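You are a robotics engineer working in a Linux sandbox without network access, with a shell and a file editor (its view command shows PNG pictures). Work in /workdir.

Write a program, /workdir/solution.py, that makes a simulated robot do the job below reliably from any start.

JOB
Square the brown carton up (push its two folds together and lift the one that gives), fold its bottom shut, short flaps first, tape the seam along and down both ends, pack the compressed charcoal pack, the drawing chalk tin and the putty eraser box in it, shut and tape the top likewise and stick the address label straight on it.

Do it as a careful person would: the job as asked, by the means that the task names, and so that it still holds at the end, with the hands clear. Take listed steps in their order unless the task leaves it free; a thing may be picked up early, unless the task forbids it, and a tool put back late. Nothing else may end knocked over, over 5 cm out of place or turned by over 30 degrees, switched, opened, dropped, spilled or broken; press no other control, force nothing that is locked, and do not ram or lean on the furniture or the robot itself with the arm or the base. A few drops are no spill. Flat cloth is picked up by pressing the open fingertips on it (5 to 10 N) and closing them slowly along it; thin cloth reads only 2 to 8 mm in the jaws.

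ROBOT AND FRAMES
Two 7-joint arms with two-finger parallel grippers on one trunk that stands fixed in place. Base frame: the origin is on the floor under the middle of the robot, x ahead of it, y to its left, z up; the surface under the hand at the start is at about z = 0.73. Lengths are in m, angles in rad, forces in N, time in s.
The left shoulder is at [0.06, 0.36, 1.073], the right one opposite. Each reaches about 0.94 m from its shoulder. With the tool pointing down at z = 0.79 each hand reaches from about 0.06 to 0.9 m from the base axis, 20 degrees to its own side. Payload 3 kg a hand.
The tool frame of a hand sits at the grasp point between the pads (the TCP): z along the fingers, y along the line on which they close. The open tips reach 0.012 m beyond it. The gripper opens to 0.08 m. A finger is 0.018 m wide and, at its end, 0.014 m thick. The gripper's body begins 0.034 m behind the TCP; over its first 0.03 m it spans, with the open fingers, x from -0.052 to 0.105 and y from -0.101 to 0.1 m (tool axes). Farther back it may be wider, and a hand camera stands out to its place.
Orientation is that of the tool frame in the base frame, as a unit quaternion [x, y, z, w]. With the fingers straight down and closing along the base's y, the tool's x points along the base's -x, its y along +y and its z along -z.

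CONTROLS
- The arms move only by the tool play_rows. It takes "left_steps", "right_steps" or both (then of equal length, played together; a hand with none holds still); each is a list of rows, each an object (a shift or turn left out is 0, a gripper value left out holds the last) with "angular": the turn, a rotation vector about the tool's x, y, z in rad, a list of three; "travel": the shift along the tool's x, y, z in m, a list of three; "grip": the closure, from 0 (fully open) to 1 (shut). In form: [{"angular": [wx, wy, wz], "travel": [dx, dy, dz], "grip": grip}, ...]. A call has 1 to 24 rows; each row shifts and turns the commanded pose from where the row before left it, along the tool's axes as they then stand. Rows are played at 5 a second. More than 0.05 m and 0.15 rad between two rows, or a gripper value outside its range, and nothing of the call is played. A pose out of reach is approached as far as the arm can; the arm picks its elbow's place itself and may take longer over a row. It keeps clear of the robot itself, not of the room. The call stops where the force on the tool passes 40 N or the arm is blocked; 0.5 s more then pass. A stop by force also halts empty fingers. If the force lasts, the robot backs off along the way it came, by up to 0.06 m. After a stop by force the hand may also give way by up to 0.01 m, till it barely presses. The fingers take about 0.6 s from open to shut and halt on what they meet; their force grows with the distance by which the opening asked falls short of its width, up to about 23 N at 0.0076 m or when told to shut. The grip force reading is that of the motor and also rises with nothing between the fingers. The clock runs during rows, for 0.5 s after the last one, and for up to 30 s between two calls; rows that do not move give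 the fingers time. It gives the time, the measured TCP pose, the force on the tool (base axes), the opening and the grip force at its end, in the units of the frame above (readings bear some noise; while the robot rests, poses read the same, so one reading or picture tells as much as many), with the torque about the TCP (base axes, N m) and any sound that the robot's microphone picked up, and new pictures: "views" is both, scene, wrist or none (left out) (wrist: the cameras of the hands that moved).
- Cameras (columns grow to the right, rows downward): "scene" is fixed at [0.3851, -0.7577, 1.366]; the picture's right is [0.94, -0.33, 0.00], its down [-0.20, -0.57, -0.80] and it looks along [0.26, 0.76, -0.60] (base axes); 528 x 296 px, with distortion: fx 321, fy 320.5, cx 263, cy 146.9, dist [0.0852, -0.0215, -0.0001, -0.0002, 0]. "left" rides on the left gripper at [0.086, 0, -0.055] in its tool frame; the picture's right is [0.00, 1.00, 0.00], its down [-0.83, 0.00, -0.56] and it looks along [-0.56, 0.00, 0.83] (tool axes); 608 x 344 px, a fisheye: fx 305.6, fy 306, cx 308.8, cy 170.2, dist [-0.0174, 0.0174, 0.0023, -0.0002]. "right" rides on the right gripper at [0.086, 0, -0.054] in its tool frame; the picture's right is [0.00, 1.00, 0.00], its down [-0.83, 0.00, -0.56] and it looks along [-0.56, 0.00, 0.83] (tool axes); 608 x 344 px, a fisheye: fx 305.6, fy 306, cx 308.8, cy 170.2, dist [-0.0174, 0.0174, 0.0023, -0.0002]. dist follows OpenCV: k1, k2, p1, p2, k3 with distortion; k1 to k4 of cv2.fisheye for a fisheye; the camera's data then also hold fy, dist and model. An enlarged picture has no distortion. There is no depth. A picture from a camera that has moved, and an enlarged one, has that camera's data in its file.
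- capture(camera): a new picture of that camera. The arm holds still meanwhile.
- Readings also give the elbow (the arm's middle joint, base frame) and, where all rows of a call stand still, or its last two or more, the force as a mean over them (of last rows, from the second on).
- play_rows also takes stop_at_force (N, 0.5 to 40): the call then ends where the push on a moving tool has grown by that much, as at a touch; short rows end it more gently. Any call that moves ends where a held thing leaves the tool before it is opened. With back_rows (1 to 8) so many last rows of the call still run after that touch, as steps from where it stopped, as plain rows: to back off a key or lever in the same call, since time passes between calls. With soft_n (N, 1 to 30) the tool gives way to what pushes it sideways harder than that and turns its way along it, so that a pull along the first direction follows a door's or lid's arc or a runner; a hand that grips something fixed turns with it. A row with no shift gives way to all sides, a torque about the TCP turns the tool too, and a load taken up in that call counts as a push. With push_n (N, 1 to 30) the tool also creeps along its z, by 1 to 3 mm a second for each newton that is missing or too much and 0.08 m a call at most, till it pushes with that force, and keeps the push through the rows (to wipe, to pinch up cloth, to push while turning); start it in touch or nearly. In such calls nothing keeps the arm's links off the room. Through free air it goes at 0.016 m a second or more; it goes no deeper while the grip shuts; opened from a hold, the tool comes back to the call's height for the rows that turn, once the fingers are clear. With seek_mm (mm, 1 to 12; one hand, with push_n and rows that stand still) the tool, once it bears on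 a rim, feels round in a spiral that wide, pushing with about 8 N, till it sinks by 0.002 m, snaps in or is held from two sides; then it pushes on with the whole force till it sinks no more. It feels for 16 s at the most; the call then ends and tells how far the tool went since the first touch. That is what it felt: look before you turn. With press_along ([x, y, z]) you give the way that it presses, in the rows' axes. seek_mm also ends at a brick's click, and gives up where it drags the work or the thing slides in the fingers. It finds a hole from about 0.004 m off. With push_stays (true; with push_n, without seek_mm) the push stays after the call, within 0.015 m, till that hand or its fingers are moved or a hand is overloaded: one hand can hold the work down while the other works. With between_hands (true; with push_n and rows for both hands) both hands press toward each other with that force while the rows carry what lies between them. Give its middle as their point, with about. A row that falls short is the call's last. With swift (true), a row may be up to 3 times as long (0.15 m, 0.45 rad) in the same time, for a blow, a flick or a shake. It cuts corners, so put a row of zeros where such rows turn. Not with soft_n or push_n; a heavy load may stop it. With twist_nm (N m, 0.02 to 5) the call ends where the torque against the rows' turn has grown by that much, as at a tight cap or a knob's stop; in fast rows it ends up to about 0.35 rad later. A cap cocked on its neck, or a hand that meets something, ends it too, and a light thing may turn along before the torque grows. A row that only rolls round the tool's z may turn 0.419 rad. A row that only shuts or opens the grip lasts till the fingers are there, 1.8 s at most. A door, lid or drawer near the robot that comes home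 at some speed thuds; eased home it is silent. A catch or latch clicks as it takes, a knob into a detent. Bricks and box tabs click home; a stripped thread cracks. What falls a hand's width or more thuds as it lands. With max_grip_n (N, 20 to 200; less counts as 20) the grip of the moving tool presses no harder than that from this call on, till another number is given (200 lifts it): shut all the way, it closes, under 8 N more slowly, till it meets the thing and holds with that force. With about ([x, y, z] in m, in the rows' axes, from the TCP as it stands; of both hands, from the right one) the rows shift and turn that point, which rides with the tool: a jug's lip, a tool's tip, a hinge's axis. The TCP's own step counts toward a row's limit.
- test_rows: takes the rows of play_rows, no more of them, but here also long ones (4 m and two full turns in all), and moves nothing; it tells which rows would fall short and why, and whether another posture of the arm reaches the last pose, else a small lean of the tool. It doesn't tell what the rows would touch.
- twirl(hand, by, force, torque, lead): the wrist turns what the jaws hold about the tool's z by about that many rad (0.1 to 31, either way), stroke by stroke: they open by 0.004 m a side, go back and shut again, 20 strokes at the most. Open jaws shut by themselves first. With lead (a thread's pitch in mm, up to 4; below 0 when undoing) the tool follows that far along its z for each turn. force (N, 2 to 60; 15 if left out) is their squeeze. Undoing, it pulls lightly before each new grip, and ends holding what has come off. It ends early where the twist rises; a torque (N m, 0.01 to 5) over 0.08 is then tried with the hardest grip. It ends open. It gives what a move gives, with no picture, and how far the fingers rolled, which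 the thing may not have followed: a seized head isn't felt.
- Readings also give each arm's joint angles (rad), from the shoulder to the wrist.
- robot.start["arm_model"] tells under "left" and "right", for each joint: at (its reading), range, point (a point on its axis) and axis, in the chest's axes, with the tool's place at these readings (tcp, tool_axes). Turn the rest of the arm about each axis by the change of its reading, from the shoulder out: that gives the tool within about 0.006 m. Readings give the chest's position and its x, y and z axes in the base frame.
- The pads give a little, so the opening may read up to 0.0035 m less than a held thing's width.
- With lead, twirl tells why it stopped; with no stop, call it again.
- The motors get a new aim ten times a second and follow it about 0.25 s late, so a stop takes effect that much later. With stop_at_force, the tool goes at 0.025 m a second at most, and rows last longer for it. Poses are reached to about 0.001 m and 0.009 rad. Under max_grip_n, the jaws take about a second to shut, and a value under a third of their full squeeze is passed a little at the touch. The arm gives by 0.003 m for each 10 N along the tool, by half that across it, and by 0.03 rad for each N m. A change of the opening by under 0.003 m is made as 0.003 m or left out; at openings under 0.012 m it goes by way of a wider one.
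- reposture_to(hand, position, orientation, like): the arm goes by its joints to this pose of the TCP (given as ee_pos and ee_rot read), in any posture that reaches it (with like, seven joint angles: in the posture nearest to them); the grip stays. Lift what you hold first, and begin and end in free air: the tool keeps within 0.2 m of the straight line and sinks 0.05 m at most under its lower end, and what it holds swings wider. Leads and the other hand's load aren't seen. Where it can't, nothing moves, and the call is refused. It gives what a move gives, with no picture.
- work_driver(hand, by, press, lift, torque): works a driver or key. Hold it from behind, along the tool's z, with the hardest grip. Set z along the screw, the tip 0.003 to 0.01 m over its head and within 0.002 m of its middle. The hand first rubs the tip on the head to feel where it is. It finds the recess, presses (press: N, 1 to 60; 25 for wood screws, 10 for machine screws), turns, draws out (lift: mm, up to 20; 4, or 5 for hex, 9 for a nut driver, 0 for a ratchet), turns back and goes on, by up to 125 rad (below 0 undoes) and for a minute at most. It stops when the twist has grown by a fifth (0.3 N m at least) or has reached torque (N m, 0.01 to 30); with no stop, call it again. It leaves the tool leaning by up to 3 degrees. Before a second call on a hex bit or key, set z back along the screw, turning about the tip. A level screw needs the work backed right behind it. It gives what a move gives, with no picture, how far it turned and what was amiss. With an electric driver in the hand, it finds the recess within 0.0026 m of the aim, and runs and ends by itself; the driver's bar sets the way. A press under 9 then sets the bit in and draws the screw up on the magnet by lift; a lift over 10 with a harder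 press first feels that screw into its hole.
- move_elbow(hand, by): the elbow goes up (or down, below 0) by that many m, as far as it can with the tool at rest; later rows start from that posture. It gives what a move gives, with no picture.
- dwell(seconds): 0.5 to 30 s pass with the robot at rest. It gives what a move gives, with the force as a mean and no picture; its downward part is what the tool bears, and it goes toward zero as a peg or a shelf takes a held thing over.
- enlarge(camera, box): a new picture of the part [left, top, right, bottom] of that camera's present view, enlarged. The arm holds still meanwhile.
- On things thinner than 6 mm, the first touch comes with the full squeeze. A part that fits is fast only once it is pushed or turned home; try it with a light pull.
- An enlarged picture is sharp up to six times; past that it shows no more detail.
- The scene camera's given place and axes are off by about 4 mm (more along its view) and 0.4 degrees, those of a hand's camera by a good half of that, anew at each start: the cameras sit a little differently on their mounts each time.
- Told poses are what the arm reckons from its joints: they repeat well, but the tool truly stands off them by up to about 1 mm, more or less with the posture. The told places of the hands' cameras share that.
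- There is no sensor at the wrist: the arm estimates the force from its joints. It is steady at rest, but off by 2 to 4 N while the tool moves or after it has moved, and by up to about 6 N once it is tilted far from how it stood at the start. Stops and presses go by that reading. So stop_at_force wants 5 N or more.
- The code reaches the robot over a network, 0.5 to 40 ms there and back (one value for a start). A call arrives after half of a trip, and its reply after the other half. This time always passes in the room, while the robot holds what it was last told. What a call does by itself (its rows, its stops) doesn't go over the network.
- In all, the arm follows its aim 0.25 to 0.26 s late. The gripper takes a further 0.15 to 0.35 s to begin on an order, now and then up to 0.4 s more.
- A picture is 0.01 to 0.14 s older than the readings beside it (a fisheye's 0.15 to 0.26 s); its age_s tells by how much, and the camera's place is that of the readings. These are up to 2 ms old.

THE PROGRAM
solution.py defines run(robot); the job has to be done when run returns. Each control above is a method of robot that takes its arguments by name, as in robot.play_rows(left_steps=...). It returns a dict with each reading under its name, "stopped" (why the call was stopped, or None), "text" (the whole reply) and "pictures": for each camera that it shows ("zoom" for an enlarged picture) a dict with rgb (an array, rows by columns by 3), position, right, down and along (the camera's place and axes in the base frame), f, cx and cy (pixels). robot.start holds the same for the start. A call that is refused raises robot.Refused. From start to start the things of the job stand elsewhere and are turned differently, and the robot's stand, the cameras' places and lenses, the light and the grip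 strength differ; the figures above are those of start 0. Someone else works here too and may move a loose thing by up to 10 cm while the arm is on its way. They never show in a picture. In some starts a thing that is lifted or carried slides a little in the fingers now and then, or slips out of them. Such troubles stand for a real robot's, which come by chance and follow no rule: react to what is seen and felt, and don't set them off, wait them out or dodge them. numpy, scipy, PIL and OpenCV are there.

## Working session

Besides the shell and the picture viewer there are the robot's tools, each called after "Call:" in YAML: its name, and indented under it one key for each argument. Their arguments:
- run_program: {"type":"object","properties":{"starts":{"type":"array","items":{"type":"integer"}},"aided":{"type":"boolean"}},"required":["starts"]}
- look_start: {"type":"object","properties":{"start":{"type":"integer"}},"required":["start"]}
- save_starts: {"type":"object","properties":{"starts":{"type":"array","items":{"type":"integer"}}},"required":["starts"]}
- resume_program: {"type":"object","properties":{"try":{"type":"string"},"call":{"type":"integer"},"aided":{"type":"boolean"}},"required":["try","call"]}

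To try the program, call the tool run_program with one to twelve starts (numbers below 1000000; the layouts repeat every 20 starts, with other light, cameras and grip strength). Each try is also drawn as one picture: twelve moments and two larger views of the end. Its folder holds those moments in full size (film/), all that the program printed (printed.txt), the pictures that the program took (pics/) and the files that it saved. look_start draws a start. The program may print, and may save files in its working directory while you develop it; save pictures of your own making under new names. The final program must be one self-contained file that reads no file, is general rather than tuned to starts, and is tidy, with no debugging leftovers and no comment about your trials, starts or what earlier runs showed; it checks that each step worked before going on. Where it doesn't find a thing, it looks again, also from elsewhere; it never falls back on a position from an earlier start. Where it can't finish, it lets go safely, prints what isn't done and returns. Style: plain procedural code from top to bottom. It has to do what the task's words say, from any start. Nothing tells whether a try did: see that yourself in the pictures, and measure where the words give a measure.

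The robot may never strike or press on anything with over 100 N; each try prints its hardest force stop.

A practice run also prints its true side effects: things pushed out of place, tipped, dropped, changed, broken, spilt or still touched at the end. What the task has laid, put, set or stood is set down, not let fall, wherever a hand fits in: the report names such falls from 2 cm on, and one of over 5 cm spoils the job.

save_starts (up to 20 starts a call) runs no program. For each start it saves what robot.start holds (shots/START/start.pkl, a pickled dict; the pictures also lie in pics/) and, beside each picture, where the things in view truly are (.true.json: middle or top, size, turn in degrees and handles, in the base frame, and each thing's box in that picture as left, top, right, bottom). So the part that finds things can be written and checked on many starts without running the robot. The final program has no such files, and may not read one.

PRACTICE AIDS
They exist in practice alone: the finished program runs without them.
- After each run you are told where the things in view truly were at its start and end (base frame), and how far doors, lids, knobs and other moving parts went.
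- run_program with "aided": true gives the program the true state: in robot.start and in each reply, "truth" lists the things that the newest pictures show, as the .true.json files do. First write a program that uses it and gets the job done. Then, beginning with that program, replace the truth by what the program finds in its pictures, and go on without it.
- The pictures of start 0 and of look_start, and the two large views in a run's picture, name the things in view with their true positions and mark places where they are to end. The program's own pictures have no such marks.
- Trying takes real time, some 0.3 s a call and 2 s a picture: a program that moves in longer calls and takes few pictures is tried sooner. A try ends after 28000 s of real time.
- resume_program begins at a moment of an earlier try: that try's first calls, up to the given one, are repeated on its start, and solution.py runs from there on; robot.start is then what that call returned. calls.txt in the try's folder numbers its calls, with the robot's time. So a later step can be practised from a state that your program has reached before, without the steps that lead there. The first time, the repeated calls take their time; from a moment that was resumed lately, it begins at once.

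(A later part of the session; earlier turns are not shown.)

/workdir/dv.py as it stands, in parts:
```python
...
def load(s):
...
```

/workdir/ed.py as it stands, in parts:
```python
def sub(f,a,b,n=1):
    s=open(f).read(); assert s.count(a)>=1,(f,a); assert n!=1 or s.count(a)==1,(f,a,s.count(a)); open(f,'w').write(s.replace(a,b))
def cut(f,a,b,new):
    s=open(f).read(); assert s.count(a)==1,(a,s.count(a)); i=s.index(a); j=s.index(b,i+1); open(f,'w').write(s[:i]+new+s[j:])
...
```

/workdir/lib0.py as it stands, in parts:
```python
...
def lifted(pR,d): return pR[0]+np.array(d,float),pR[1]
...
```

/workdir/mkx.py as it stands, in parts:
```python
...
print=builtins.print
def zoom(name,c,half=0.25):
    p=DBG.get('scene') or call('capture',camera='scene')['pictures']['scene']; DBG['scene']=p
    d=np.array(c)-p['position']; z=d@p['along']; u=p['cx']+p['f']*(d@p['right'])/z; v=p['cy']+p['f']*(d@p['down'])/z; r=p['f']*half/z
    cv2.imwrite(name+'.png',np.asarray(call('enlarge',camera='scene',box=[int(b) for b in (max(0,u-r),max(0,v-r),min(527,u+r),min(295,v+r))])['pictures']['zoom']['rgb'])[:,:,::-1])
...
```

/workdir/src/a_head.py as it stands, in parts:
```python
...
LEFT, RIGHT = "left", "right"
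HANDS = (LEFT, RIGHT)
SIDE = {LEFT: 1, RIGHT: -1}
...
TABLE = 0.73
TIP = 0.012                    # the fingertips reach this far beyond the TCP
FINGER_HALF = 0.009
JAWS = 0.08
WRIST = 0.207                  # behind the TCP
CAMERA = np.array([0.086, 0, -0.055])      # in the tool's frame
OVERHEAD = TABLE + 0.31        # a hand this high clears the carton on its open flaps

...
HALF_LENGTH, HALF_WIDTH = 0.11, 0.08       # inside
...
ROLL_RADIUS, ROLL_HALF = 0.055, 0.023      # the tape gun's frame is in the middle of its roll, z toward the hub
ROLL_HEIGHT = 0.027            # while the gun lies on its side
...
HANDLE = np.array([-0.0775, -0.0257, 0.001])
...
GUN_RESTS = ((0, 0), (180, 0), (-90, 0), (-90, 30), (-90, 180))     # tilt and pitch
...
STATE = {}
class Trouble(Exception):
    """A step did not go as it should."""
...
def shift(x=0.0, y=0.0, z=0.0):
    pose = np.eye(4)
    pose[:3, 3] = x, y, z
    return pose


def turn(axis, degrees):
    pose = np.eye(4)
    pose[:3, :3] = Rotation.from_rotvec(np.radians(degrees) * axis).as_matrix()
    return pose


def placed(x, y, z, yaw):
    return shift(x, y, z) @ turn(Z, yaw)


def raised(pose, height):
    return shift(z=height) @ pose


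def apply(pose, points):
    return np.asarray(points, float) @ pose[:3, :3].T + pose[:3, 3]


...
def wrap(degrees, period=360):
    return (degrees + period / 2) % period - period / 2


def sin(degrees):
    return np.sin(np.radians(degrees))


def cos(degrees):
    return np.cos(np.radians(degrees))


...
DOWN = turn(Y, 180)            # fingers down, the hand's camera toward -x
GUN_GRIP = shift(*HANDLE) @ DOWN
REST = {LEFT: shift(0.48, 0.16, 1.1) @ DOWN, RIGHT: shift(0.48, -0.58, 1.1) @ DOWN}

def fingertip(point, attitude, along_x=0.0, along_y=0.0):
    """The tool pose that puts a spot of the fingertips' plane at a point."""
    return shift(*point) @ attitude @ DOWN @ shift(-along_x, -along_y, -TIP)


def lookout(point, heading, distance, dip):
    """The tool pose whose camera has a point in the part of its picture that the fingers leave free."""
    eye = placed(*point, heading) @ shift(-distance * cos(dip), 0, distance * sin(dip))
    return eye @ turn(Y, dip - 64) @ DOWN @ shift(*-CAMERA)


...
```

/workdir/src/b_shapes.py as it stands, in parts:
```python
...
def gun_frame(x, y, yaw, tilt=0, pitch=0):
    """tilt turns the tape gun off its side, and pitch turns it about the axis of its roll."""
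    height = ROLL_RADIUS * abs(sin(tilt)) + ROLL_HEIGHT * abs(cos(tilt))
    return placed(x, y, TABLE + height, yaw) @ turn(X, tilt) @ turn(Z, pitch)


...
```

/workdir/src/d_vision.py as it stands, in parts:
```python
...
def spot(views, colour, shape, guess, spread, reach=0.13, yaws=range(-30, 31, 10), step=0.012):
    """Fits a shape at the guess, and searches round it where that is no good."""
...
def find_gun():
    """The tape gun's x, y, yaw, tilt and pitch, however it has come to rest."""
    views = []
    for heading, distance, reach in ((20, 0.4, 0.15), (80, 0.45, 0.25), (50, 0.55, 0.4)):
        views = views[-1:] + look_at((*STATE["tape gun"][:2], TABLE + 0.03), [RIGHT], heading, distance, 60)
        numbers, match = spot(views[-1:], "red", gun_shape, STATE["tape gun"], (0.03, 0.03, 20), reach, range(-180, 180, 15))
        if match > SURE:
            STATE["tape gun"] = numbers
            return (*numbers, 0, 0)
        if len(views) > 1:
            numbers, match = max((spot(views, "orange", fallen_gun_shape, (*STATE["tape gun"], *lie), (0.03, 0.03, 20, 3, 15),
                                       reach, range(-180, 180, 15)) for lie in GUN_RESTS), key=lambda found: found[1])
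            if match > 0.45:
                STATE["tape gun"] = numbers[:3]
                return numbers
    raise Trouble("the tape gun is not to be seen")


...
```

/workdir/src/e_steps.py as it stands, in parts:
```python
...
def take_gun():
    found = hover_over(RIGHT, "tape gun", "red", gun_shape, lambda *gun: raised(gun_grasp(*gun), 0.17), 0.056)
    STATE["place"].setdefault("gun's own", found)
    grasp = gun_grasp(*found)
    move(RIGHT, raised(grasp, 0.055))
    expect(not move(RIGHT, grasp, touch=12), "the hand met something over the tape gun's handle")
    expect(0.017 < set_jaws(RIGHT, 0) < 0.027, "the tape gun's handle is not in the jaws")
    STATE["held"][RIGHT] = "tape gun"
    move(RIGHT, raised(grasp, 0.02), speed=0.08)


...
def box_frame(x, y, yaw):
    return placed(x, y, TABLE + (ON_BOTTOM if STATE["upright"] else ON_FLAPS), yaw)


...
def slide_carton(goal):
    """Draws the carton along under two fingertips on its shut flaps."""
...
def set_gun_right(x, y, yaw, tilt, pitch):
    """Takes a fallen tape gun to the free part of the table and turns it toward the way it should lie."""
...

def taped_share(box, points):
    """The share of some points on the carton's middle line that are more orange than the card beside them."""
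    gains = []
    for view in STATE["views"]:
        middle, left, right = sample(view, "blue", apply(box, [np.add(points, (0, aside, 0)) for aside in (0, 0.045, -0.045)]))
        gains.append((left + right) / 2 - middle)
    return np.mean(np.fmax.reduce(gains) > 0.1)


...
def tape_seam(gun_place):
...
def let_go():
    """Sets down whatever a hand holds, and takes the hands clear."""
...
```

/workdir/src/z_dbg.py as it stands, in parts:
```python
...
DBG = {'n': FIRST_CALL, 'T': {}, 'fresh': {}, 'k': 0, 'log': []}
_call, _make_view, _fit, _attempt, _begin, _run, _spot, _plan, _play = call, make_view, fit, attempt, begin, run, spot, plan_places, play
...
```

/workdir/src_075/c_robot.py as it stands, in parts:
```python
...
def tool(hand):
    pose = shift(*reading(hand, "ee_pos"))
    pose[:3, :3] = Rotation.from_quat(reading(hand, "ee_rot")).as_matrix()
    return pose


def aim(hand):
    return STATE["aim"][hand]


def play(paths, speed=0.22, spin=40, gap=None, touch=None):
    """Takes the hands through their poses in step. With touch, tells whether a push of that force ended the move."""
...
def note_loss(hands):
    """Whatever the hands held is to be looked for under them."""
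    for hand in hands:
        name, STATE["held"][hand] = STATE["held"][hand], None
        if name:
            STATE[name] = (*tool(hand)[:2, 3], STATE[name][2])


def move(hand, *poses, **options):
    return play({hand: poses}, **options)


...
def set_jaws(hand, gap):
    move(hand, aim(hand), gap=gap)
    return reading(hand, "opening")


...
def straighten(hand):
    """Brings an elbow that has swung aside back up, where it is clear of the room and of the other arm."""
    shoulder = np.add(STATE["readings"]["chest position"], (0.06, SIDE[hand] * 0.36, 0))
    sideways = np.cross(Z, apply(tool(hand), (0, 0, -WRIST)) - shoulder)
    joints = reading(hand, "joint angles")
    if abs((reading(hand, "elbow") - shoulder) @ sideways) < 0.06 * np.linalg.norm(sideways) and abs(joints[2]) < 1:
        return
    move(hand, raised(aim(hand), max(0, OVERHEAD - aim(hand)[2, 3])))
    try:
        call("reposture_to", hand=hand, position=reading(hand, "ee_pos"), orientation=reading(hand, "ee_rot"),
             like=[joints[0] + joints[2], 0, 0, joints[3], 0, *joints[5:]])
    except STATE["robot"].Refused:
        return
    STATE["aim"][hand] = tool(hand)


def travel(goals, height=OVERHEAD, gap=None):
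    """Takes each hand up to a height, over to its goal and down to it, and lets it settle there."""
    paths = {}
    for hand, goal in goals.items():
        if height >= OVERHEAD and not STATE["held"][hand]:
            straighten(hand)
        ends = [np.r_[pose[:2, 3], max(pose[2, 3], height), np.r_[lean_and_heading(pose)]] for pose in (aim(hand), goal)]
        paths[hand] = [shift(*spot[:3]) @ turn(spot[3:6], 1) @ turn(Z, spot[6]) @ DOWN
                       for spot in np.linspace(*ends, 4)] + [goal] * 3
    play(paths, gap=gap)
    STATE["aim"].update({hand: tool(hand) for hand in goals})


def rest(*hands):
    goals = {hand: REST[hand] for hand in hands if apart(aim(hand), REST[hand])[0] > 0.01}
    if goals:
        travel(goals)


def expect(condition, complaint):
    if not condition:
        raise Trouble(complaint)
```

```bash
cd /workdir; sed -n 360,700p src/e_steps.py
```

```text
def press_on_lid(along):
    """Lowers the roller till it presses. That tells where along its handle the gun is held."""
    idle = force(RIGHT)[2]
    for height in np.arange(0.012, -0.003, -0.0015):
        roll(*[(along, height, 0)] * 2)
        if force(RIGHT)[2] - idle > 6:
            STATE["gun grip"] = shift(0.009 - height) @ STATE["gun grip"]
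            return
    raise Trouble("the roller does not meet the carton")


def cut_tape(along, height):
    """Tilts the gun back till its blade parts the tape."""
    STATE["heard"] = ""
    for lean in (46, 41, 37, 33, 29):
        roll((along - 0.005, height, lean), spin=15)
        if "snap" in STATE["heard"]:
            break
    roll((-0.14, height, lean), (-0.17, -0.03, 30), (-0.17, 0.06, 30), speed=0.1)


def handle_in_view():
    return colour_map(pictures([RIGHT])[0], "red") > 0.5


def run_gun(gun_place):
    """The left hand holds the flaps down while the right one runs the gun up the far wall, along and down the near one."""
    box = box_frame(*STATE["carton"])
    beside = gun_grasp(box[0, 3] + 0.075, box[1, 3] - 0.27, 0)
    travel({LEFT: box @ seam_hold(0.06)}, gap=0.064)
    move(LEFT, box @ seam_hold(-0.007), speed=0.05)
    take_gun()
    STATE["gun grip"], seated = GUN_GRIP, handle_in_view()
    move(RIGHT, raised(beside, 0.02), raised(beside, 0.11), gun_pose(0.09, -0.03, 0, 0.22))
    roll((0.145, -0.03, 0, 0.15), (0.145, -0.03, 0), *[(0.135, -TAPE_END, 0)] * 2)
    now = handle_in_view()
    print("SEATED", (now ^ seated).sum() / seated.sum(), reading(RIGHT, "opening"))
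    expect((now ^ seated).sum() < 0.1 * seated.sum(), "the tape gun has slid in the jaws")
    wall = press_on_wall(1, -TAPE_END, 0)
    roll((wall, 0.003, 0), (0.116, 0.012, 0), (0.108, 0.015, 0), (0.103, 0.015, 0), (0.103, 0.015, 0), speed=0.04)
    press_on_lid(0.103)
    roll((0.06, 0.009, 0), speed=0.04)

    move(LEFT, box @ seam_hold(0.007), speed=0.02)
    move(LEFT, box @ shift(-0.02) @ seam_hold(0.06), box @ shift(y=0.12) @ side_hold(0.06), box @ side_hold(0.02))
    move(LEFT, box @ side_hold(-0.009), speed=0.03)
    roll((0, 0.009, 0), (-0.06, 0.007, 25), (-0.106, 0.004, 62), (-0.121, 0.004, 62), (-0.128, -0.001, 62),
         *[(-0.129, -0.009, 62)] * 2, speed=0.05, spin=23)
    wall = press_on_wall(-1, -0.009, 62)
    roll((wall, -TAPE_END, 62), speed=0.04)
    cut_tape(wall, -TAPE_END)
    STATE["flaps"] = (90, 90, 90, 90)
    move(LEFT, box @ side_hold(0.015), speed=0.05)
    move(LEFT, box @ shift(y=0.1) @ side_hold(0.11))
    move(RIGHT, gun_pose(-0.17, 0.06, 30, 0.2), raised(beside, 0.15), raised(beside, 0.02))
    lay_gun(gun_place)


def seam_is_taped():
    box = find_box()
    seam = [(along, 0, LID) for along in np.arange(-0.1, 0.101, 0.01)]
    end = [(-HALF_LENGTH - CARD, 0, LID - down) for down in np.arange(0.012, 0.036, 0.003)]
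    print("SHARES", [taped_share(box, strip) for strip in (seam, end)])
    return min(taped_share(box, strip) for strip in (seam, end)) > 0.9


def tape_seam(gun_place):
    if seam_is_taped():
        return
    ready_gun()
    if not carton_is_at("taping", 0.025, 12):
        slide_carton(STATE["place"]["taping"])
    run_gun(gun_place)
    expect(seam_is_taped(), "the tape does not cover the seam and its end")


def gun_back():
    ready_gun()
    distance, angle = apart(gun_frame(*STATE["tape gun"]), gun_frame(*STATE["place"]["gun's own"]))
    if distance > 0.02 or angle > 12:
        take_gun()
        lay_gun("gun's own")
        raise Trouble("the tape gun was not in its place")


def turn_over():
    """Both hands squeeze the long walls between their fingertips and roll the carton onto its taped bottom."""
    start = np.array(STATE["carton"])
    goal = np.array([*STATE["place"]["turned"][:2], start[2]])
    high = 0.112
    low = ON_FLAPS + LID - high

    def pose(hand, height, gap, roll, lean):
        x, y, yaw = start + (goal - start) * roll / 180
        return placed(x, y, TABLE + height, yaw) @ wall_press(hand, gap, roll, lean)

    travel({hand: pose(hand, 0.26, 0.05, 0, 45) for hand in HANDS}, gap=0.068)
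    both(pose, [(high + 0.03, 0.025, 0, 30), (high, 0.01, 0, 12)])
    both(pose, [(high, -0.005, 0, 12)], speed=0.03)
    both(pose, [(0.13, -0.005, 0, 12), (0.18, -0.005, 0, 0)], speed=0.075, spin=23)
    both(pose, [(0.18, -0.005, roll, 0) for roll in range(15, 181, 15)], spin=28)
    both(pose, [(0.14, -0.005, 180, -12), (low + 0.01, -0.005, 180, -12)], speed=0.1, spin=23)
    both(pose, [(low - 0.001, -0.005, 180, -12), (low, 0.01, 180, -12)], speed=0.02)
    both(pose, [(low + 0.02, 0.04, 180, -22), (0.25, 0.08, 180, -22)])
    STATE.update(carton=goal, flaps=(0, 0, 0, 0), upright=True)
    find_box()


def spread_long_flaps():
    """Bends the long flaps outward, so that a hand fits between them."""
    carry("packing")
    box = box_frame(*STATE["carton"])

    def pose(hand, outward, reach=0.06):
        return box @ long_flap_spread(hand, outward, reach)

    travel({hand: raised(pose(hand, -18), 0.05) for hand in HANDS}, gap=0.072)
    both(pose, [(-18, 0.066)], speed=0.1)
    both(pose, [(outward,) for outward in (0, 15, 30, 45, 60, 75, 85)], speed=0.075)
    call("dwell", seconds=6)
    both(pose, [(outward,) for outward in (70, 55, 40, 25)], speed=0.1)
    STATE["flaps"] = (-49, -49, 0, 0)
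    find_box()
    expect(max(STATE["flaps"][:2]) < -35, "a long flap does not stay open")


# ---------------------------------------------------------------- packing and labelling

def goods_frame(name):
    x, y, yaw = STATE[name]
    return placed(x, y, BOARD, wrap(yaw - 45, 180) + 45)


def way_clear(name, neighbours, margin):
    """The shortest shift of a thing, along its own axes, that leaves room for the fingers beside it."""
    length, width, _ = GOODS[name][1]
    needed = np.array([(x, side * (width / 2 + 0.027), 0) for x in (-0.012, 0.012) for side in (-1, 1)]
                      + [(x, side * (width / 2 - margin), 0) for x in np.linspace(-length / 2, length / 2, 5) for side in (-1, 1)])
    shifts = sorted(((x / 200, y / 200, 0) for x in range(-12, 13) for y in range(-10, 11)), key=np.linalg.norm)
    for step in shifts:
        spots = [apply(np.linalg.inv(goods_frame(other)) @ goods_frame(name), needed + step) for other in neighbours]
        if not any((np.abs(spot[:, :2]) < np.divide(GOODS[other][1][:2], 2) + margin).all(axis=1).any()
                   for spot, other in zip(spots, neighbours)):
            return step
    raise Trouble(f"there is no room to take the {name}")


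def take_goods(name, hold):
    """Picks a thing up; where a neighbour is too close to it, first slides it clear under the fingertips."""
    colour, size = GOODS[name]

    def grasp_of(x, y, yaw):
        return shift(x, y, BOARD + 0.012) @ turn(Y, bank) @ placed(0, 0, -0.012, wrap(yaw - 45, 180) + 45) @ hold

    for _ in range(3):
        views = find_small(LEFT, name, colour, goods_shape(name, BOARD))
        neighbours = []
        for other in GOODS:
            if other != name and other not in STATE["packed"]:
                numbers, match = spot(views, GOODS[other][0], goods_shape(other, BOARD), STATE[other], (0.03, 0.03, 20),
                                      0.13, range(-90, 90, 15), 0.01)
                if match > LIKELY:
                    STATE[other] = numbers
                    neighbours.append(other)
        bank = 3 * np.sign(np.mean([STATE[other][0] for other in GOODS]) - STATE[name][0])     # clears the board's rim
        grasp = grasp_of(*hover_over(LEFT, name, colour, goods_shape(name, BOARD),
                                     lambda *item: raised(grasp_of(*item), 0.12), size[1] + 0.022))
        if any(way_clear(name, neighbours, 0)):
            start = goods_frame(name) @ fingertip((0, 0, size[2] - 0.002), shift())
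            end = goods_frame(name) @ fingertip(np.add(way_clear(name, neighbours, 0.006), (0, 0, size[2] - 0.002)), shift())
            move(LEFT, raised(start, 0.025), gap=0.004)
            move(LEFT, start, end, raised(end, 0.025), speed=0.025)
            continue
        move(LEFT, raised(grasp, 0.025))
        move(LEFT, grasp, touch=10)
        if tool(LEFT)[2, 3] < grasp[2, 3] + 0.004 and abs(set_jaws(LEFT, 0) - size[1]) < 0.005:
            STATE["held"][LEFT] = name
            move(LEFT, raised(grasp, 0.03), speed=0.075)
            return
        set_jaws(LEFT, size[1] + 0.022)
    raise Trouble(f"the {name} does not come into the jaws")


def pack(name):
    """Sets a thing on the stack in the carton's middle, where the short flaps swing past it."""
    colour, size = GOODS[name]
    box = box_frame(*STATE["carton"])
    hold = fingertip((0, 0, size[2] - 0.011), turn(Y, 15 if len(STATE["packed"]) < 2 else 10))
    rest(RIGHT)
    take_goods(name, hold)

    floor = TABLE + CARD + sum(GOODS[packed][1][2] for packed in STATE["packed"])
    inside = placed(*box[:2, 3], floor, yaw_of(box) + 90) @ shift(0.003)
    travel({LEFT: raised(inside @ hold, 0.08)}, TABLE + 0.25)
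    expect(reading(LEFT, "opening") > size[1] - 0.005, f"the {name} slipped out of the jaws")
    move(LEFT, raised(inside @ hold, 0.02), speed=0.05)
    move(LEFT, raised(inside @ hold, -0.0005), touch=8)
    set_jaws(LEFT, size[1] + 0.016)
    STATE["held"][LEFT] = None
    move(LEFT, raised(inside @ hold, 0.08), speed=0.075)
    travel({LEFT: raised(inside @ hold, 0.17)}, 0, JAWS)
    STATE[name], match = fit(pictures([LEFT]), colour, goods_shape(name, floor), (*inside[:2, 3], yaw_of(inside)), (0.03, 0.03, 20))
    expect(match > 0.3, f"the {name} is not seen in the carton")
    STATE["packed"].append(name)


def stick_label():
    """Takes the label by the tab that overhangs its feeder, lays it on the left flap and presses it on."""
    name = "address label"
    box = box_frame(*STATE["carton"])

    def grasp_of(x, y, yaw):
        return label_hold(placed(x, y, LABEL_TOP + 0.003, wrap(yaw, 180)) @ shift(-LABEL_TAB / 2), 48)

    def hover_of(*label):
        return raised(grasp_of(*label) @ shift(z=-0.07), 0.06)

    rest(RIGHT)
    find_small(LEFT, name, "white", sheet_shape(*LABEL_SIZE, LABEL_TOP))
    grasp = grasp_of(*hover_over(LEFT, name, "white", sheet_shape(*LABEL_SIZE, LABEL_TOP), hover_of, JAWS))
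    move(LEFT, grasp @ shift(z=-0.04))
    move(LEFT, grasp, speed=0.05)
    set_jaws(LEFT, 0)
    STATE["held"][LEFT] = name
    back = turn(Z, wrap(STATE[name][2], 180))
    move(LEFT, shift(*apply(back, (-0.01, 0, 0.03))) @ grasp, speed=0.04)
    move(LEFT, shift(*apply(back, (-0.04, 0, 0.12))) @ grasp, speed=0.1)

    top = box @ shift(0, HALF_WIDTH / 2, LID)

    def lay(slope, pitch):
        return label_hold(top @ shift(0.05 - 2 * LABEL_TAB * cos(slope), 0, 0.002 + 2 * LABEL_TAB * sin(slope)), pitch)

    travel({LEFT: raised(lay(50, 42), 0.015)}, TABLE + 0.24)
    move(LEFT, lay(50, 42), lay(35, 48), lay(20, 53), lay(10, 55), lay(0, 55), speed=0.04, spin=14)
    set_jaws(LEFT, 0.016)
    STATE["held"][LEFT] = None
    move(LEFT, shift(*top[:3, :3] @ (-0.036, 0, 0.006)) @ aim(LEFT), speed=0.02)
    move(LEFT, shift(*top[:3, :3] @ (-0.02, 0, 0.08)) @ aim(LEFT))

    def press(along, height):
        return top @ fingertip((along, 0, height), turn(X, -10))

    travel({LEFT: press(LABEL_TAB, 0.02)}, TABLE + 0.16, 0)
    for along in (LABEL_TAB, 0, -LABEL_TAB):
        move(LEFT, press(along, 0.015))
        move(LEFT, press(along, -0.005), speed=0.025)
        call("dwell", seconds=1)
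        move(LEFT, press(along, 0.015), speed=0.04)

    box = find_box()
    top = box @ shift(0, HALF_WIDTH / 2, LID)
    label, match = spot(STATE["views"], "white", sheet_shape(*LABEL_SIZE, top[2, 3]), (*top[:2, 3], yaw_of(top)), (0.03, 0.03, 20))
    expect(match > LIKELY and abs(wrap(label[2] - yaw_of(box), 180)) < 8, "the label is not straight on the carton")


# ---------------------------------------------------------------- the job

def let_go():
    """Sets down whatever a hand holds, and takes the hands clear."""
    if STATE["held"][RIGHT] == "tape gun":
        above = raised(aim(RIGHT), 0.08)
        move(RIGHT, above, shift(y=min(0, STATE["carton"][1] - 0.22 - above[1, 3])) @ above, speed=0.08)
        lay_gun("aside")
    for hand in HANDS:
        if STATE["held"][hand]:
            move(hand, raised(aim(hand), -0.3), touch=6)
            set_jaws(hand, JAWS)
            STATE["held"][hand] = None
    play({hand: [raised(tool(hand), 0.01), raised(tool(hand), 0.01) @ shift(z=-0.03)] for hand in HANDS}, speed=0.08)
    rest(*HANDS)


JOB = (("find the carton", survey),
       ("put the tape gun aside", gun_aside),
       ("lay the flat carton out", lay_out_flat),
       ("square the carton up", square_up),
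       ("stand the carton on end", stand_up),
       ("fold the bottom's short flaps", fold_short_flaps),
       ("fold the bottom's long flaps", fold_long_flaps),
       ("tape the bottom", lambda: tape_seam("aside")),
       ("turn the carton over", turn_over),
       ("open the top", spread_long_flaps),
       *((f"pack the {name}", lambda name=name: pack(name)) for name in GOODS),
       ("fold the top's short flaps", fold_short_flaps),
       ("fold the top's long flaps", fold_long_flaps),
       ("tape the top", lambda: tape_seam("gun's own")),
       ("stick the label on", stick_label),
       ("put the tape gun back", gun_back),
       ("take the hands clear", lambda: rest(*HANDS)))


def begin(robot):
    STATE.update(robot=robot, readings=dict(robot.start), heard="", packed=[], green={}, held=dict.fromkeys(HANDS),
                 mount={hand: np.eye(4) for hand in HANDS})
    STATE["aim"] = {hand: tool(hand) for hand in HANDS}


def succeeds(step):
    try:
        step()
    except Trouble as trouble:
        print("Trouble:", trouble)
        return False
    return True


def attempt(step):
    for _ in range(3):
        if succeeds(step):
            return True
        any(succeeds(let_go) for _ in range(2))
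    return False


def run(robot):
    begin(robot)
    for index, (_, step) in enumerate(JOB):
        if not attempt(step):
            print("Not done:", "; ".join(name for name, _ in JOB[index:]))
            return
    print("The carton is packed, taped and labelled.")
```

```bash
cd /workdir; cat src/z_dbg.py mk.py mkx.py x.py dv.py ed.py lg
```

```text
# ================================================================ development only
import pickle, base64, time, traceback
np.set_printoptions(suppress=True, linewidth=170, precision=3)
import builtins
_dbgf = open('dbg.txt', 'w')
def print(*a):
    t = ' '.join(str(x) for x in a); _dbgf.write(t + '\n'); _dbgf.flush()
    if t.startswith(('Trouble', 'Not done', 'The carton is', 'Traceback', 'end #', '!')): builtins.print(('[%s #%d] ' % (DBG.get('step'), DBG['n']) + t)[:900 if t.startswith('Traceback') else 170])
DBG = {'n': FIRST_CALL, 'T': {}, 'fresh': {}, 'k': 0, 'log': []}
_call, _make_view, _fit, _attempt, _begin, _run, _spot, _plan, _play = call, make_view, fit, attempt, begin, run, spot, plan_places, play
SHORT = {'brown': 'brown carton', 'red': 'red tape gun', 'orange': 'red tape gun', 'print': 'compressed charcoal pack', 'teal': 'drawing chalk tin', 'yellow': 'putty eraser box', 'white': 'address label'}
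def note(r):
    tr = r.get('truth')
    if tr:
        tr = tr['things'] if isinstance(tr, dict) else tr
        DBG['fresh'] = {t['name']: t for t in tr}; DBG['T'].update(DBG['fresh'])
def call(control, **a):
    r = _call(control, **a); DBG['n'] += 1; note(r)
    extra = [l for l in r['text'].split('\n') if l and not l.startswith(('time', 'left_', 'right_', 'chest', 'left joints', 'right joints', 'truth'))]
    import sys
    f = sys._getframe(1); names = []
    while f and len(names) < 3:
        if f.f_code.co_name not in ('play', 'move', 'both', '<listcomp>', '<lambda>', 'attempt', 'run', '<genexpr>'): names.append('%s:%d' % (f.f_code.co_name, f.f_lineno))
        f = f.f_back
    DBG['log'].append('%d t%.0f %s %s | %s | %s | %s' % (DBG['n'], r.get('time', 0), control[:4], '<'.join(names[:2]), ' '.join('%s%s F%s o%.4f E%s' % (h[0].upper(), reading(h, 'ee_pos'), reading(h, 'contact_force'), reading(h, 'opening'), np.round(reading(h, 'elbow'), 2)) for h in HANDS if control == 'dwell' or h + '_steps' in a or a.get('hand') == h), angles(), ' '.join(extra)[:200]))
    if extra and 'stop_at_force' not in a and control != 'capture': print('   #%d' % DBG['n'], names[0], ' '.join(extra)[:160])
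    return r
def angles():
    T = DBG['fresh']; c = T.get('brown carton')
    s = ' '.join(''.join(w[0] for w in k.split()[2:]) + '=%.0f' % t['now'] for k, t in sorted(T.items()) if 'now' in t and abs(t['now']) > 1.5 and 'back wall' not in k and 'right wall' not in k)
    return s + (' c%s y%.0f t%.0f' % (c['centre'], c['yaw'], c['tilt']) if c else '')
def make_view(hand, picture, tool, opening):
    v = _make_view(hand, picture, tool, opening); DBG['k'] += 1; v['id'] = DBG['n']
    p = {k: x for k, x in picture.items() if k != 'rgb'}
    pickle.dump(dict(hand=hand, picture=p, tool=tool, opening=opening, truth=DBG['fresh'], mount=STATE['mount'], green=dict(STATE['green'])), open('view%03d.pkl' % DBG['n'], 'wb'))
    return v
def true_pose(colour, shape):
    T = DBG['fresh']; t = T.get(SHORT[colour])
    if not t: return None
    x, y, a = *t['centre'][:2], t['yaw']
    if colour in ('red', 'orange'): return x + 0.0355 * cos(a) - 0.0085 * sin(a), y + 0.0355 * sin(a) + 0.0085 * cos(a), a
    if colour == 'white': return x, y, a + 90
    if shape is flat_shape: return x + 0.08 * cos(a), y + 0.08 * sin(a), a
    if shape in (standing_shape, upright_shape):
        b = T.get('brown carton back wall')
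        return b and ((x + b['centre'][0]) / 2, (y + b['centre'][1]) / 2, a)
    return x, y, a
def fit(views, colour, shape, guess, spread, mounts=False):
    t0 = time.process_time(); n, q = _fit(views, colour, shape, guess, spread, mounts); t = true_pose(colour, shape)
    print('  fit %s %s %s q%.2f (%.3f %.3f %.1f)%s%s' % (views[0].get('id'), colour, getattr(shape, '__name__', '')[:4].strip('<lam') if colour != 'brown' else shape.__name__[:4], q, *n[:3], ' ' + str(np.round(n[3:]).astype(int)) if len(n) > 3 and not mounts else '',
          ' err %.1f %.1f %.1f' % ((n[0] - t[0]) * 1000, (n[1] - t[1]) * 1000, wrap(n[2] - t[2], 180)) if t else ''), angles().split(' c[')[0] if len(n) > 3 and t and not mounts else '')
    if mounts: print('  mounts', (n[3:].reshape(2, 6) * [1000, 1000, 1000, 1, 1, 1]).round(1).tolist())
    return n, q
def plan_places(*a):
    _plan(*a); print('  places', {k: tuple(round(float(x), 3) for x in v[:2]) for k, v in STATE['place'].items()})
def begin(robot):
    _begin(robot); note(robot.start)
    if RESUME: STATE.update(pickle.loads(base64.b64decode(RESUME)))
    if RESUME and RESYNC: STATE['aim'] = {h: tool(h) for h in HANDS}
class Stop(Exception): pass
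def attempt(step, *a, **k):
    index = DBG['step'] = DBG.get('step', -1) + 1
    if index is not None:
        if index < FIRST: return True
        if index > LAST: raise Stop()
        pickle.dump({k: v for k, v in STATE.items() if k not in ('robot', 'readings', 'views', 'heard')}, open('state_%02d_%d.pkl' % (index, DBG['n']), 'wb'))
        print('== %d %s  #%d t%.0f' % (index, JOB[index][0], DBG['n'], STATE['readings']['time']))
    return _attempt(step, *a, **k)
def run(robot):
    try: _run(robot)
    except Stop: pickle.dump({k: v for k, v in STATE.items() if k not in ('robot', 'readings', 'views', 'heard')}, open('state_%02d_%d.pkl' % (LAST + 1, DBG['n']), 'wb'))
    except Exception: print(traceback.format_exc())
    print('end #%d t%.0f cpu %.0f' % (DBG['n'], STATE['readings']['time'], time.process_time()))
    open('log.txt', 'w').write('\n'.join(DBG['log']) + '\n')
#!/usr/bin/env python3
# mk.py final | mk.py [last] | mk.py resume <try> <first> [last]
import sys,glob,base64
src=''.join(open(f'/workdir/src/{f}.py').read() for f in ('a_head','b_shapes','c_robot','d_vision','e_steps'))
a=sys.argv[1:]
if a[:1]!=['final']:
    first,last,call,res=0,99,0,None
    if a[:1]==['resume']:
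        first=int(a[2]); f=glob.glob(f'/workdir/runs/{a[1]}*/state_{first:02d}_*.pkl'); assert len(f)==1,f; f=f[0]
        call=int(f[:-4].split('_')[-1]); res=base64.b64encode(open(f,'rb').read()).decode(); last=int(a[3]) if a[3:] else 99
        print('resume',f.split('/')[-2],'call',call)
    elif a: last=int(a[0])
    src+=f'\n\nFIRST,LAST,FIRST_CALL,RESYNC,RESUME={first},{last},{call},False,{res!r}\n'+open('/workdir/src/z_dbg.py').read()
open('/workdir/solution.py','w').write(src); compile(src,'solution.py','exec')
#!/usr/bin/env python3
# mkx.py <try> <state step> <call> <experiment file>: experiment() runs with that step's STATE, aim = measured
import sys,glob,base64
src=''.join(open(f'/workdir/src/{f}.py').read() for f in ('a_head','b_shapes','c_robot','d_vision','e_steps'))
t,first,call,x=sys.argv[1:]
f=glob.glob(f'/workdir/runs/{t}*/state_{int(first):02d}_*.pkl')[0]
res=base64.b64encode(open(f,'rb').read()).decode()
src+=f'\n\nFIRST,LAST,FIRST_CALL,RESYNC,RESUME=0,99,{call},{int(f[:-4].split("_")[-1])!=int(call)},{res!r}\n'+open('/workdir/src/z_dbg.py').read()+'''
print=builtins.print
def zoom(name,c,half=0.25):
    p=DBG.get('scene') or call('capture',camera='scene')['pictures']['scene']; DBG['scene']=p
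    d=np.array(c)-p['position']; z=d@p['along']; u=p['cx']+p['f']*(d@p['right'])/z; v=p['cy']+p['f']*(d@p['down'])/z; r=p['f']*half/z
    cv2.imwrite(name+'.png',np.asarray(call('enlarge',camera='scene',box=[int(b) for b in (max(0,u-r),max(0,v-r),min(527,u+r),min(295,v+r))])['pictures']['zoom']['rgb'])[:,:,::-1])
def snap(name,hand): cv2.imwrite(name+'.png',np.asarray(call('capture',camera=hand)['pictures'][hand]['rgb'])[:,:,::-1])
'''+open(x).read()+'\ndef _run(robot):\n    begin(robot); experiment()\n'
open('/workdir/solution.py','w').write(src); compile(src,'solution.py','exec')
_sgr=set_gun_right
def set_gun_right(*a):
    print('set right',np.round(a,3), DBG['T'].get('red tape gun')); _sgr(*a); zoom('r%d'%DBG['n'],(0.65,-0.5,0.8),0.3)
_fit2=fit
def fit(v,c,*a,**k):
    return (_fit if c in('orange','red') else _fit2)(v,c,*a,**k)
def experiment():
    STATE['held'][RIGHT]='tape gun'
    move(RIGHT, raised(aim(RIGHT),0.08), shift(0,-0.06,0.08)@aim(RIGHT), speed=0.08)
    call('play_rows',right_steps=[{'grip':0.4},{},{},{}]); note_loss([RIGHT])
    zoom('a',(0.75,-0.3,0.8),0.3); print('dropped at',DBG['n'])
    let_go()
    print(_attempt(lambda: tape_seam('aside')))
import glob,pickle,sys,time
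for f in ('a_head','b_shapes','c_robot','d_vision'): exec(open(f'/workdir/src/{f}.py').read())
np.set_printoptions(precision=4,suppress=True,linewidth=170)
def view(run,n,mount=None):
    d=glob.glob(f'/workdir/runs/{run}*')[0]; v=pickle.load(open(f'{d}/view{n:03d}.pkl','rb'))
    fs=sorted(glob.glob(f'{d}/pics/*_{v["hand"]}.json')); import json
    f=min(fs,key=lambda f:np.abs(np.array(json.load(open(f))['position'])-v['picture']['position']).sum()+1e-6*abs(int(f.split('/')[-1][:3])-n))
    v['picture']['rgb']=cv2.imread(f[:-4]+'png')[:,:,::-1]
    STATE.update(mount=mount or v['mount'],green=dict(v['green']))
    w=make_view(v['hand'],v['picture'],v['tool'],v['opening']); w.update(rgb=v['picture']['rgb'],truth=v['truth'],tool=v['tool']); return w
def overlay(v,faces,z=1,crop=False,colour=None):
    im=np.ascontiguousarray(v['rgb'][:,:,::-1]) if colour is None else np.dstack([(np.nan_to_num(colour_map(v,colour),nan=0.4)*255).astype(np.uint8)]*3)
    im=cv2.resize(im,None,fx=z,fy=z,interpolation=cv2.INTER_CUBIC)
    e,s,o=outline(faces,v); P=(project(v,on_edges(faces,e,s))+0.5)*z-0.5
    for u in P: cv2.circle(im,tuple(int(round(a)) for a in u),1,(255,255,0),-1)
    if crop: a=np.maximum(P.min(0)-25,0).astype(int); b=(P.max(0)+25).astype(int); im=im[a[1]:b[1],a[0]:b[0]]
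    return im
def sheet(ims,cols,f='/workdir/v/a.png'):
    rows=[]
    for i in range(0,len(ims),cols):
        h=max(m.shape[0] for m in ims[i:i+cols]); rows.append(np.hstack([np.pad(m,((0,h-m.shape[0]),(0,4),(0,0))) for m in ims[i:i+cols]]))
    w=max(r.shape[1] for r in rows); cv2.imwrite(f,np.vstack([np.pad(r,((0,4),(0,w-r.shape[1]),(0,0))) for r in rows]))
def load(s):
    import json,cam
    T={}
    for f in sorted(glob.glob(f'/workdir/shots/{s}/pics/*.true.json')):
        t=json.load(open(f)); t=t['things'] if isinstance(t,dict) else t
        T.update({a['name']:a for a in t})
    st=cam.load(f'/workdir/shots/{s}/start.pkl'); STATE.update(mount={h:np.eye(4) for h in HANDS},green={}); V={}
    for h in HANDS:
        P=shift(*st[h+'_ee_pos']); P[:3,:3]=Rotation.from_quat(st[h+'_ee_rot']).as_matrix()
        V[h]=make_view(h,st['pictures'][h],P,st[h+'_opening']); V[h]['rgb']=st['pictures'][h]['rgb']
    return T,V
FULL={'charcoal pack':'compressed charcoal pack','chalk tin':'drawing chalk tin','eraser box':'putty eraser box'}
def rect(v,P):
    u=project(v,P).astype(np.float32); return cv2.remap(np.ascontiguousarray(v['rgb'][:,:,::-1]),u[...,0],u[...,1],cv2.INTER_CUBIC)
def wall(v,box,end):
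    ys,zs=np.meshgrid(np.arange(0.06,-0.06,-0.0005),np.arange(0.005,-0.1,-0.0005))
    im=rect(v,apply(box,np.stack([0*ys+end*(HALF_LENGTH+CARD),ys,LID+zs],-1))); im=np.clip(im*(150/im.mean()),0,255).astype(np.uint8)
    for k in range(0,10): cv2.line(im,(0,10+20*k),(8,10+20*k),(255,255,255),1)
    return im
def sub(f,a,b,n=1):
    s=open(f).read(); assert s.count(a)>=1,(f,a); assert n!=1 or s.count(a)==1,(f,a,s.count(a)); open(f,'w').write(s.replace(a,b))
def cut(f,a,b,new):
    s=open(f).read(); assert s.count(a)==1,(a,s.count(a)); i=s.index(a); j=s.index(b,i+1); open(f,'w').write(s[:i]+new+s[j:])
A,B,C,D,S=('/workdir/src/%s.py'%n for n in ('a_head','b_shapes','c_robot','d_vision','e_steps'))
#!/bin/sh
# lg <try> <from> <to> [pattern]: compact log
awk -v a=$2 -v b=$3 '$1>=a && $1<=b' /workdir/runs/$1*/log.txt | grep -v ' capt ' | grep -E "${4:-.}" | sed 's/E\[[^]]*\]//g; s/<[a-z<][^|]*//; s/; the commanded pose.*//; s/, /,/g; s/  */ /g; s/ play / /; s/stops so far: [0-9]*//' | cut -c1-250
```

```bash
cd /workdir; cat > p.py <<'EOF'
from ed import *
sub(A,'''REST = {LEFT''','''SHOULDER = {hand: np.array([0.06, SIDE[hand] * 0.36, 1.073]) for hand in HANDS}
REST = {LEFT''')
sub(A,'''def lookout(point''','''def overreach(hand, pose):
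    """How much nearer to the shoulder a pose has to come to be within reach, as a level vector."""
    out = apply(pose, (0, 0, -WRIST)) - SHOULDER[hand]
    level = np.hypot(*out[:2])
    return max(0, level - np.sqrt(ARM ** 2 - out[2] ** 2)) / level * out * (1, 1, 0)


def within_reach(hand, pose):
    return shift(*-overreach(hand, pose)) @ pose


def lean_to_reach(x, y):
    """How far the right hand has to lean to get to a spot near the table."""
    return np.degrees(np.arcsin(min(0.75, np.linalg.norm(overreach(RIGHT, shift(x + 0.02, y, TABLE) @ DOWN)) / WRIST)))


def lookout(point''')
sub(A,'''WRIST = 0.207                  # behind the TCP
''','''WRIST = 0.207                  # behind the TCP
ARM = 0.77                     # from the shoulder to the wrist, at the most
''')
sub(C,'''    shoulder = np.add(STATE["readings"]["chest position"], (0.06, SIDE[hand] * 0.36, 0))
    sideways = np.cross(Z, apply(tool(hand), (0, 0, -WRIST)) - shoulder)
''','''    sideways = np.cross(Z, apply(tool(hand), (0, 0, -WRIST)) - SHOULDER[hand])
''')
sub(C,'''"elbow") - shoulder)''','''"elbow") - SHOULDER[hand])''')
sub(C,'''    move(hand, raised(aim(hand), max(0, OVERHEAD - aim(hand)[2, 3])))''','''    move(hand, within_reach(hand, raised(aim(hand), max(0, OVERHEAD - aim(hand)[2, 3]))))''')
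sub(C,'''        paths[hand] = [shift(*spot[:3]) @ turn(spot[3:6], 1) @ turn(Z, spot[6]) @ DOWN
''','''        paths[hand] = [within_reach(hand, shift(*spot[:3]) @ turn(spot[3:6], 1) @ turn(Z, spot[6]) @ DOWN)
''')
sub(D,'''            numbers, match = max((spot(views, "orange", fallen_gun_shape, (*STATE["tape gun"], *lie), (0.03, 0.03, 20, 3, 15),
                                       reach, range(-180, 180, 15)) for lie in GUN_RESTS), key=lambda found: found[1])
            if match > 0.45:
                STATE["tape gun"] = numbers[:3]
                return numbers
''','''            fits = [spot(views, "orange", fallen_gun_shape, (*STATE["tape gun"], *lie), (0.03, 0.03, 20, 3, 15),
                         reach, range(-180, 180, 15)) for lie in GUN_RESTS]
            (x, y, yaw, tilt, pitch), match = max(fits, key=lambda found: found[1])
            if match > 0.45:
                STATE["tape gun"] = (x, y, wrap(yaw + pitch * round(cos(tilt))))
                return (*STATE["tape gun"], tilt, pitch * abs(round(sin(tilt))))
''')
cut(S,'def set_gun_right(','def taped_share','''def clearing():
    return np.add(STATE["place"]["aside"][:2], (0, 0.08))


def slide_gun(x, y, yaw):
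    """Slides the lying tape gun under two fingertips to the free part of the table, and swings its handle round."""
    def press(x, y, heading, height=-0.006):
        return placed(x, y, TABLE + 2 * ROLL_HEIGHT + height, heading) @ fingertip(0 * Z, turn(Y, -lean_to_reach(x, y)), FINGER_HALF)

    swing = np.clip(-yaw, -90, 90)
    travel({RIGHT: press(x, y, 0, 0.03)}, gap=0.05)
    move(RIGHT, press(x, y, 0), speed=0.03)
    move(RIGHT, press(x, clearing()[1], 0), press(*clearing(), 0), press(*clearing(), swing), press(*clearing(), swing, 0.04),
         speed=0.08, spin=25)
    STATE["tape gun"] = (*clearing(), yaw + swing)


def turn_gun_over(x, y, yaw, tilt, pitch):
    """Turns a fallen tape gun from its wrong side up on to its roll, or from its roll down on to its right side."""
    standing, facing = abs(sin(tilt)) > 0.7, abs(yaw) < 110
    frame = gun_frame(x, y, yaw, tilt)
    point = frame[:3, 3] + (ROLL_RADIUS - TIP) * Z if standing else apply(frame, HANDLE)
    upright = placed(*point, yaw if facing else yaw + 180) @ DOWN
    grasp = shift(*point) @ turn(Y, -lean_to_reach(*point[:2])) @ shift(*-point) @ upright
    travel({RIGHT: grasp @ shift(z=-0.06)}, gap=JAWS)
    expect(not move(RIGHT, grasp, touch=12), "the hand met something over the fallen tape gun")
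    expect(set_jaws(RIGHT, 0) > 0.015, "the fallen tape gun is not in the jaws")
    STATE["held"][RIGHT] = "fallen tape gun"

    tip = 52 if standing else 80
    yaw = -30 if facing else -80
    end = gun_frame(*clearing(), yaw, tilt + tip) @ np.linalg.inv(frame) @ upright
    end = raised(end, max(0, TABLE + 0.105 * sin(tip) - 0.034 * cos(tip) - end[2, 3]))
    move(RIGHT, raised(grasp, 0.03), within_reach(RIGHT, shift(0, clearing()[1] - y, 0.03) @ grasp), speed=0.1)
    travel({RIGHT: raised(end, 0.02)}, TABLE + 0.13)
    move(RIGHT, end, touch=10)
    set_jaws(RIGHT, JAWS)
    STATE["held"][RIGHT] = None
    STATE["tape gun"] = (*clearing(), yaw + pitch)
    move(RIGHT, aim(RIGHT) @ shift(z=-0.07), speed=0.04)


def ready_gun():
    """Leaves the tape gun on its side, with its handle toward the robot and room round it."""
    for _ in range(8):
        rest(LEFT)
        x, y, yaw, tilt, pitch = find_gun()
        grips = apply(gun_frame(x, y, yaw, tilt, pitch), [0 * Z, HANDLE])
        cramped = np.abs(apply(np.linalg.inv(box_frame(*STATE["carton"])), grips)[:, :2]) < (HALF_LENGTH + 0.125, HALF_WIDTH + 0.125)
        away = np.add(STATE["place"]["packing"], (0, 0.1, 0))
        if cramped.all(axis=1).any() and STATE["carton"][1] < away[1] - 0.03:
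            slide_carton(away)
        elif abs(sin(tilt)) < 0.7 and (abs(wrap(yaw)) > 75 or lean_to_reach(*grips[1, :2]) > 0):
            slide_gun(x, y, wrap(yaw))
        elif cos(tilt) < 0.7:
            turn_gun_over(x, y, wrap(yaw), tilt, pitch)
        else:
            return
    raise Trouble("the tape gun cannot be set right")


''')
sub(S,'''    play({hand: [raised(tool(hand), 0.01), raised(tool(hand), 0.01) @ shift(z=-0.03)] for hand in HANDS}, speed=0.08)
''','''    lifted = {hand: within_reach(hand, raised(tool(hand), 0.01)) for hand in HANDS}
    play({hand: [pose, within_reach(hand, pose @ shift(z=-0.03))] for hand, pose in lifted.items()}, speed=0.08)
''')
sub(S,'''    STATE["held"][RIGHT] = "fallen tape gun"''','''    STATE["held"][RIGHT] = "tape gun"''')
EOF
python3 p.py; cat > x.py <<'EOF'
def logged(name):
    f=globals()[name]
    def g(*a):
        t=DBG['T'].get('red tape gun',{}); print(name,'#%d'%DBG['n'],np.round(np.hstack(a),3), 'true',t.get('centre'),t.get('yaw'),t.get('tilt')); f(*a); zoom('r%d'%DBG['n'],(0.65,-0.5,0.8),0.3)
    globals()[name]=g
for n in ('slide_gun','turn_gun_over','slide_carton'): logged(n)
_fit2=fit
def fit(v,c,*a,**k):
    return (_fit if c in('orange','red') else _fit2)(v,c,*a,**k)
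def experiment():
    STATE['held'][RIGHT]='tape gun'
    note_loss([RIGHT])
    let_go()
    print(_attempt(lambda: tape_seam('aside')))
EOF
python3 mkx.py 077_start11 7 191 x.py; ls runs | tail -5; ls runs/080_start11; grep -n "true\|own" runs/077_start11/dbg.txt | head; python3 - <<'EOF'
import glob,json
ys=[]
for s in range(20):
    for f in glob.glob(f'/workdir/shots/{s}/pics/*scene.true.json'):
        t=json.load(open(f)); t=t['things'] if isinstance(t,dict) else t
        for a in t:
            if a['name']=='red tape gun': ys.append((s,a['centre'][:2],a['yaw']))
print(ys)
EOF
```

```text
077_start7
077_start8
078_start11
079_start11
080_start11
a.png
calls.txt
dbg.txt
film
film.png
log.txt
pics
printed.txt
solution.py
view195.pkl
view196.pkl
view199.pkl
view201.pkl
view206.pkl
view207.pkl
view212.pkl
view214.pkl
view221.pkl
view222.pkl
view225.pkl
view227.pkl
view229.pkl
view233.pkl
view234.pkl
view237.pkl
view239.pkl
view241.pkl
2:  fit 2 brown flat q0.89 (0.591 -0.237 -90.0) 
3:  fit 7 brown flat q0.85 (0.591 -0.235 -90.2) err -2.3 -0.3 -0.2 
4:  fit 2 brown flat q1.00 (0.593 -0.235 -90.0) err 0.3 -0.4 -0.0 
11:  fit 28 brown flat q1.00 (0.594 -0.235 -90.1) err 0.7 -0.3 -0.1 
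12:  fit 37 brown flat q1.00 (0.620 -0.333 -89.2) err -0.2 -0.8 -0.2 
14:  fit 57 brown lyin q0.93 (0.621 -0.303 -89.3) [92] err 0.6 -0.4 -0.3 lw=92
16:  fit 62 brown lyin q0.93 (0.621 -0.303 -89.2) [92] err 0.5 -0.2 -0.2 lw=92
17:  fit 74 brown stan q0.94 (0.587 -0.177 -39.7) [86  3  0  2  0] err 1.2 -0.5 0.3 lw=87
19:  fit 77 brown stan q0.94 (0.588 -0.177 -39.6) [86  3  0  2  0] err 1.5 -0.2 0.4 lw=87
20:  fit 92 brown stan q0.90 (0.587 -0.176 -40.1) [91  3  0 88 88] err 0.9 1.0 -0.1 lbf=89 lw=91 rbf=89
[(1, [0.611, -0.414], 8.0), (11, [0.661, -0.531], 23.0), (15, [0.683, -0.516], 4.0)]
```

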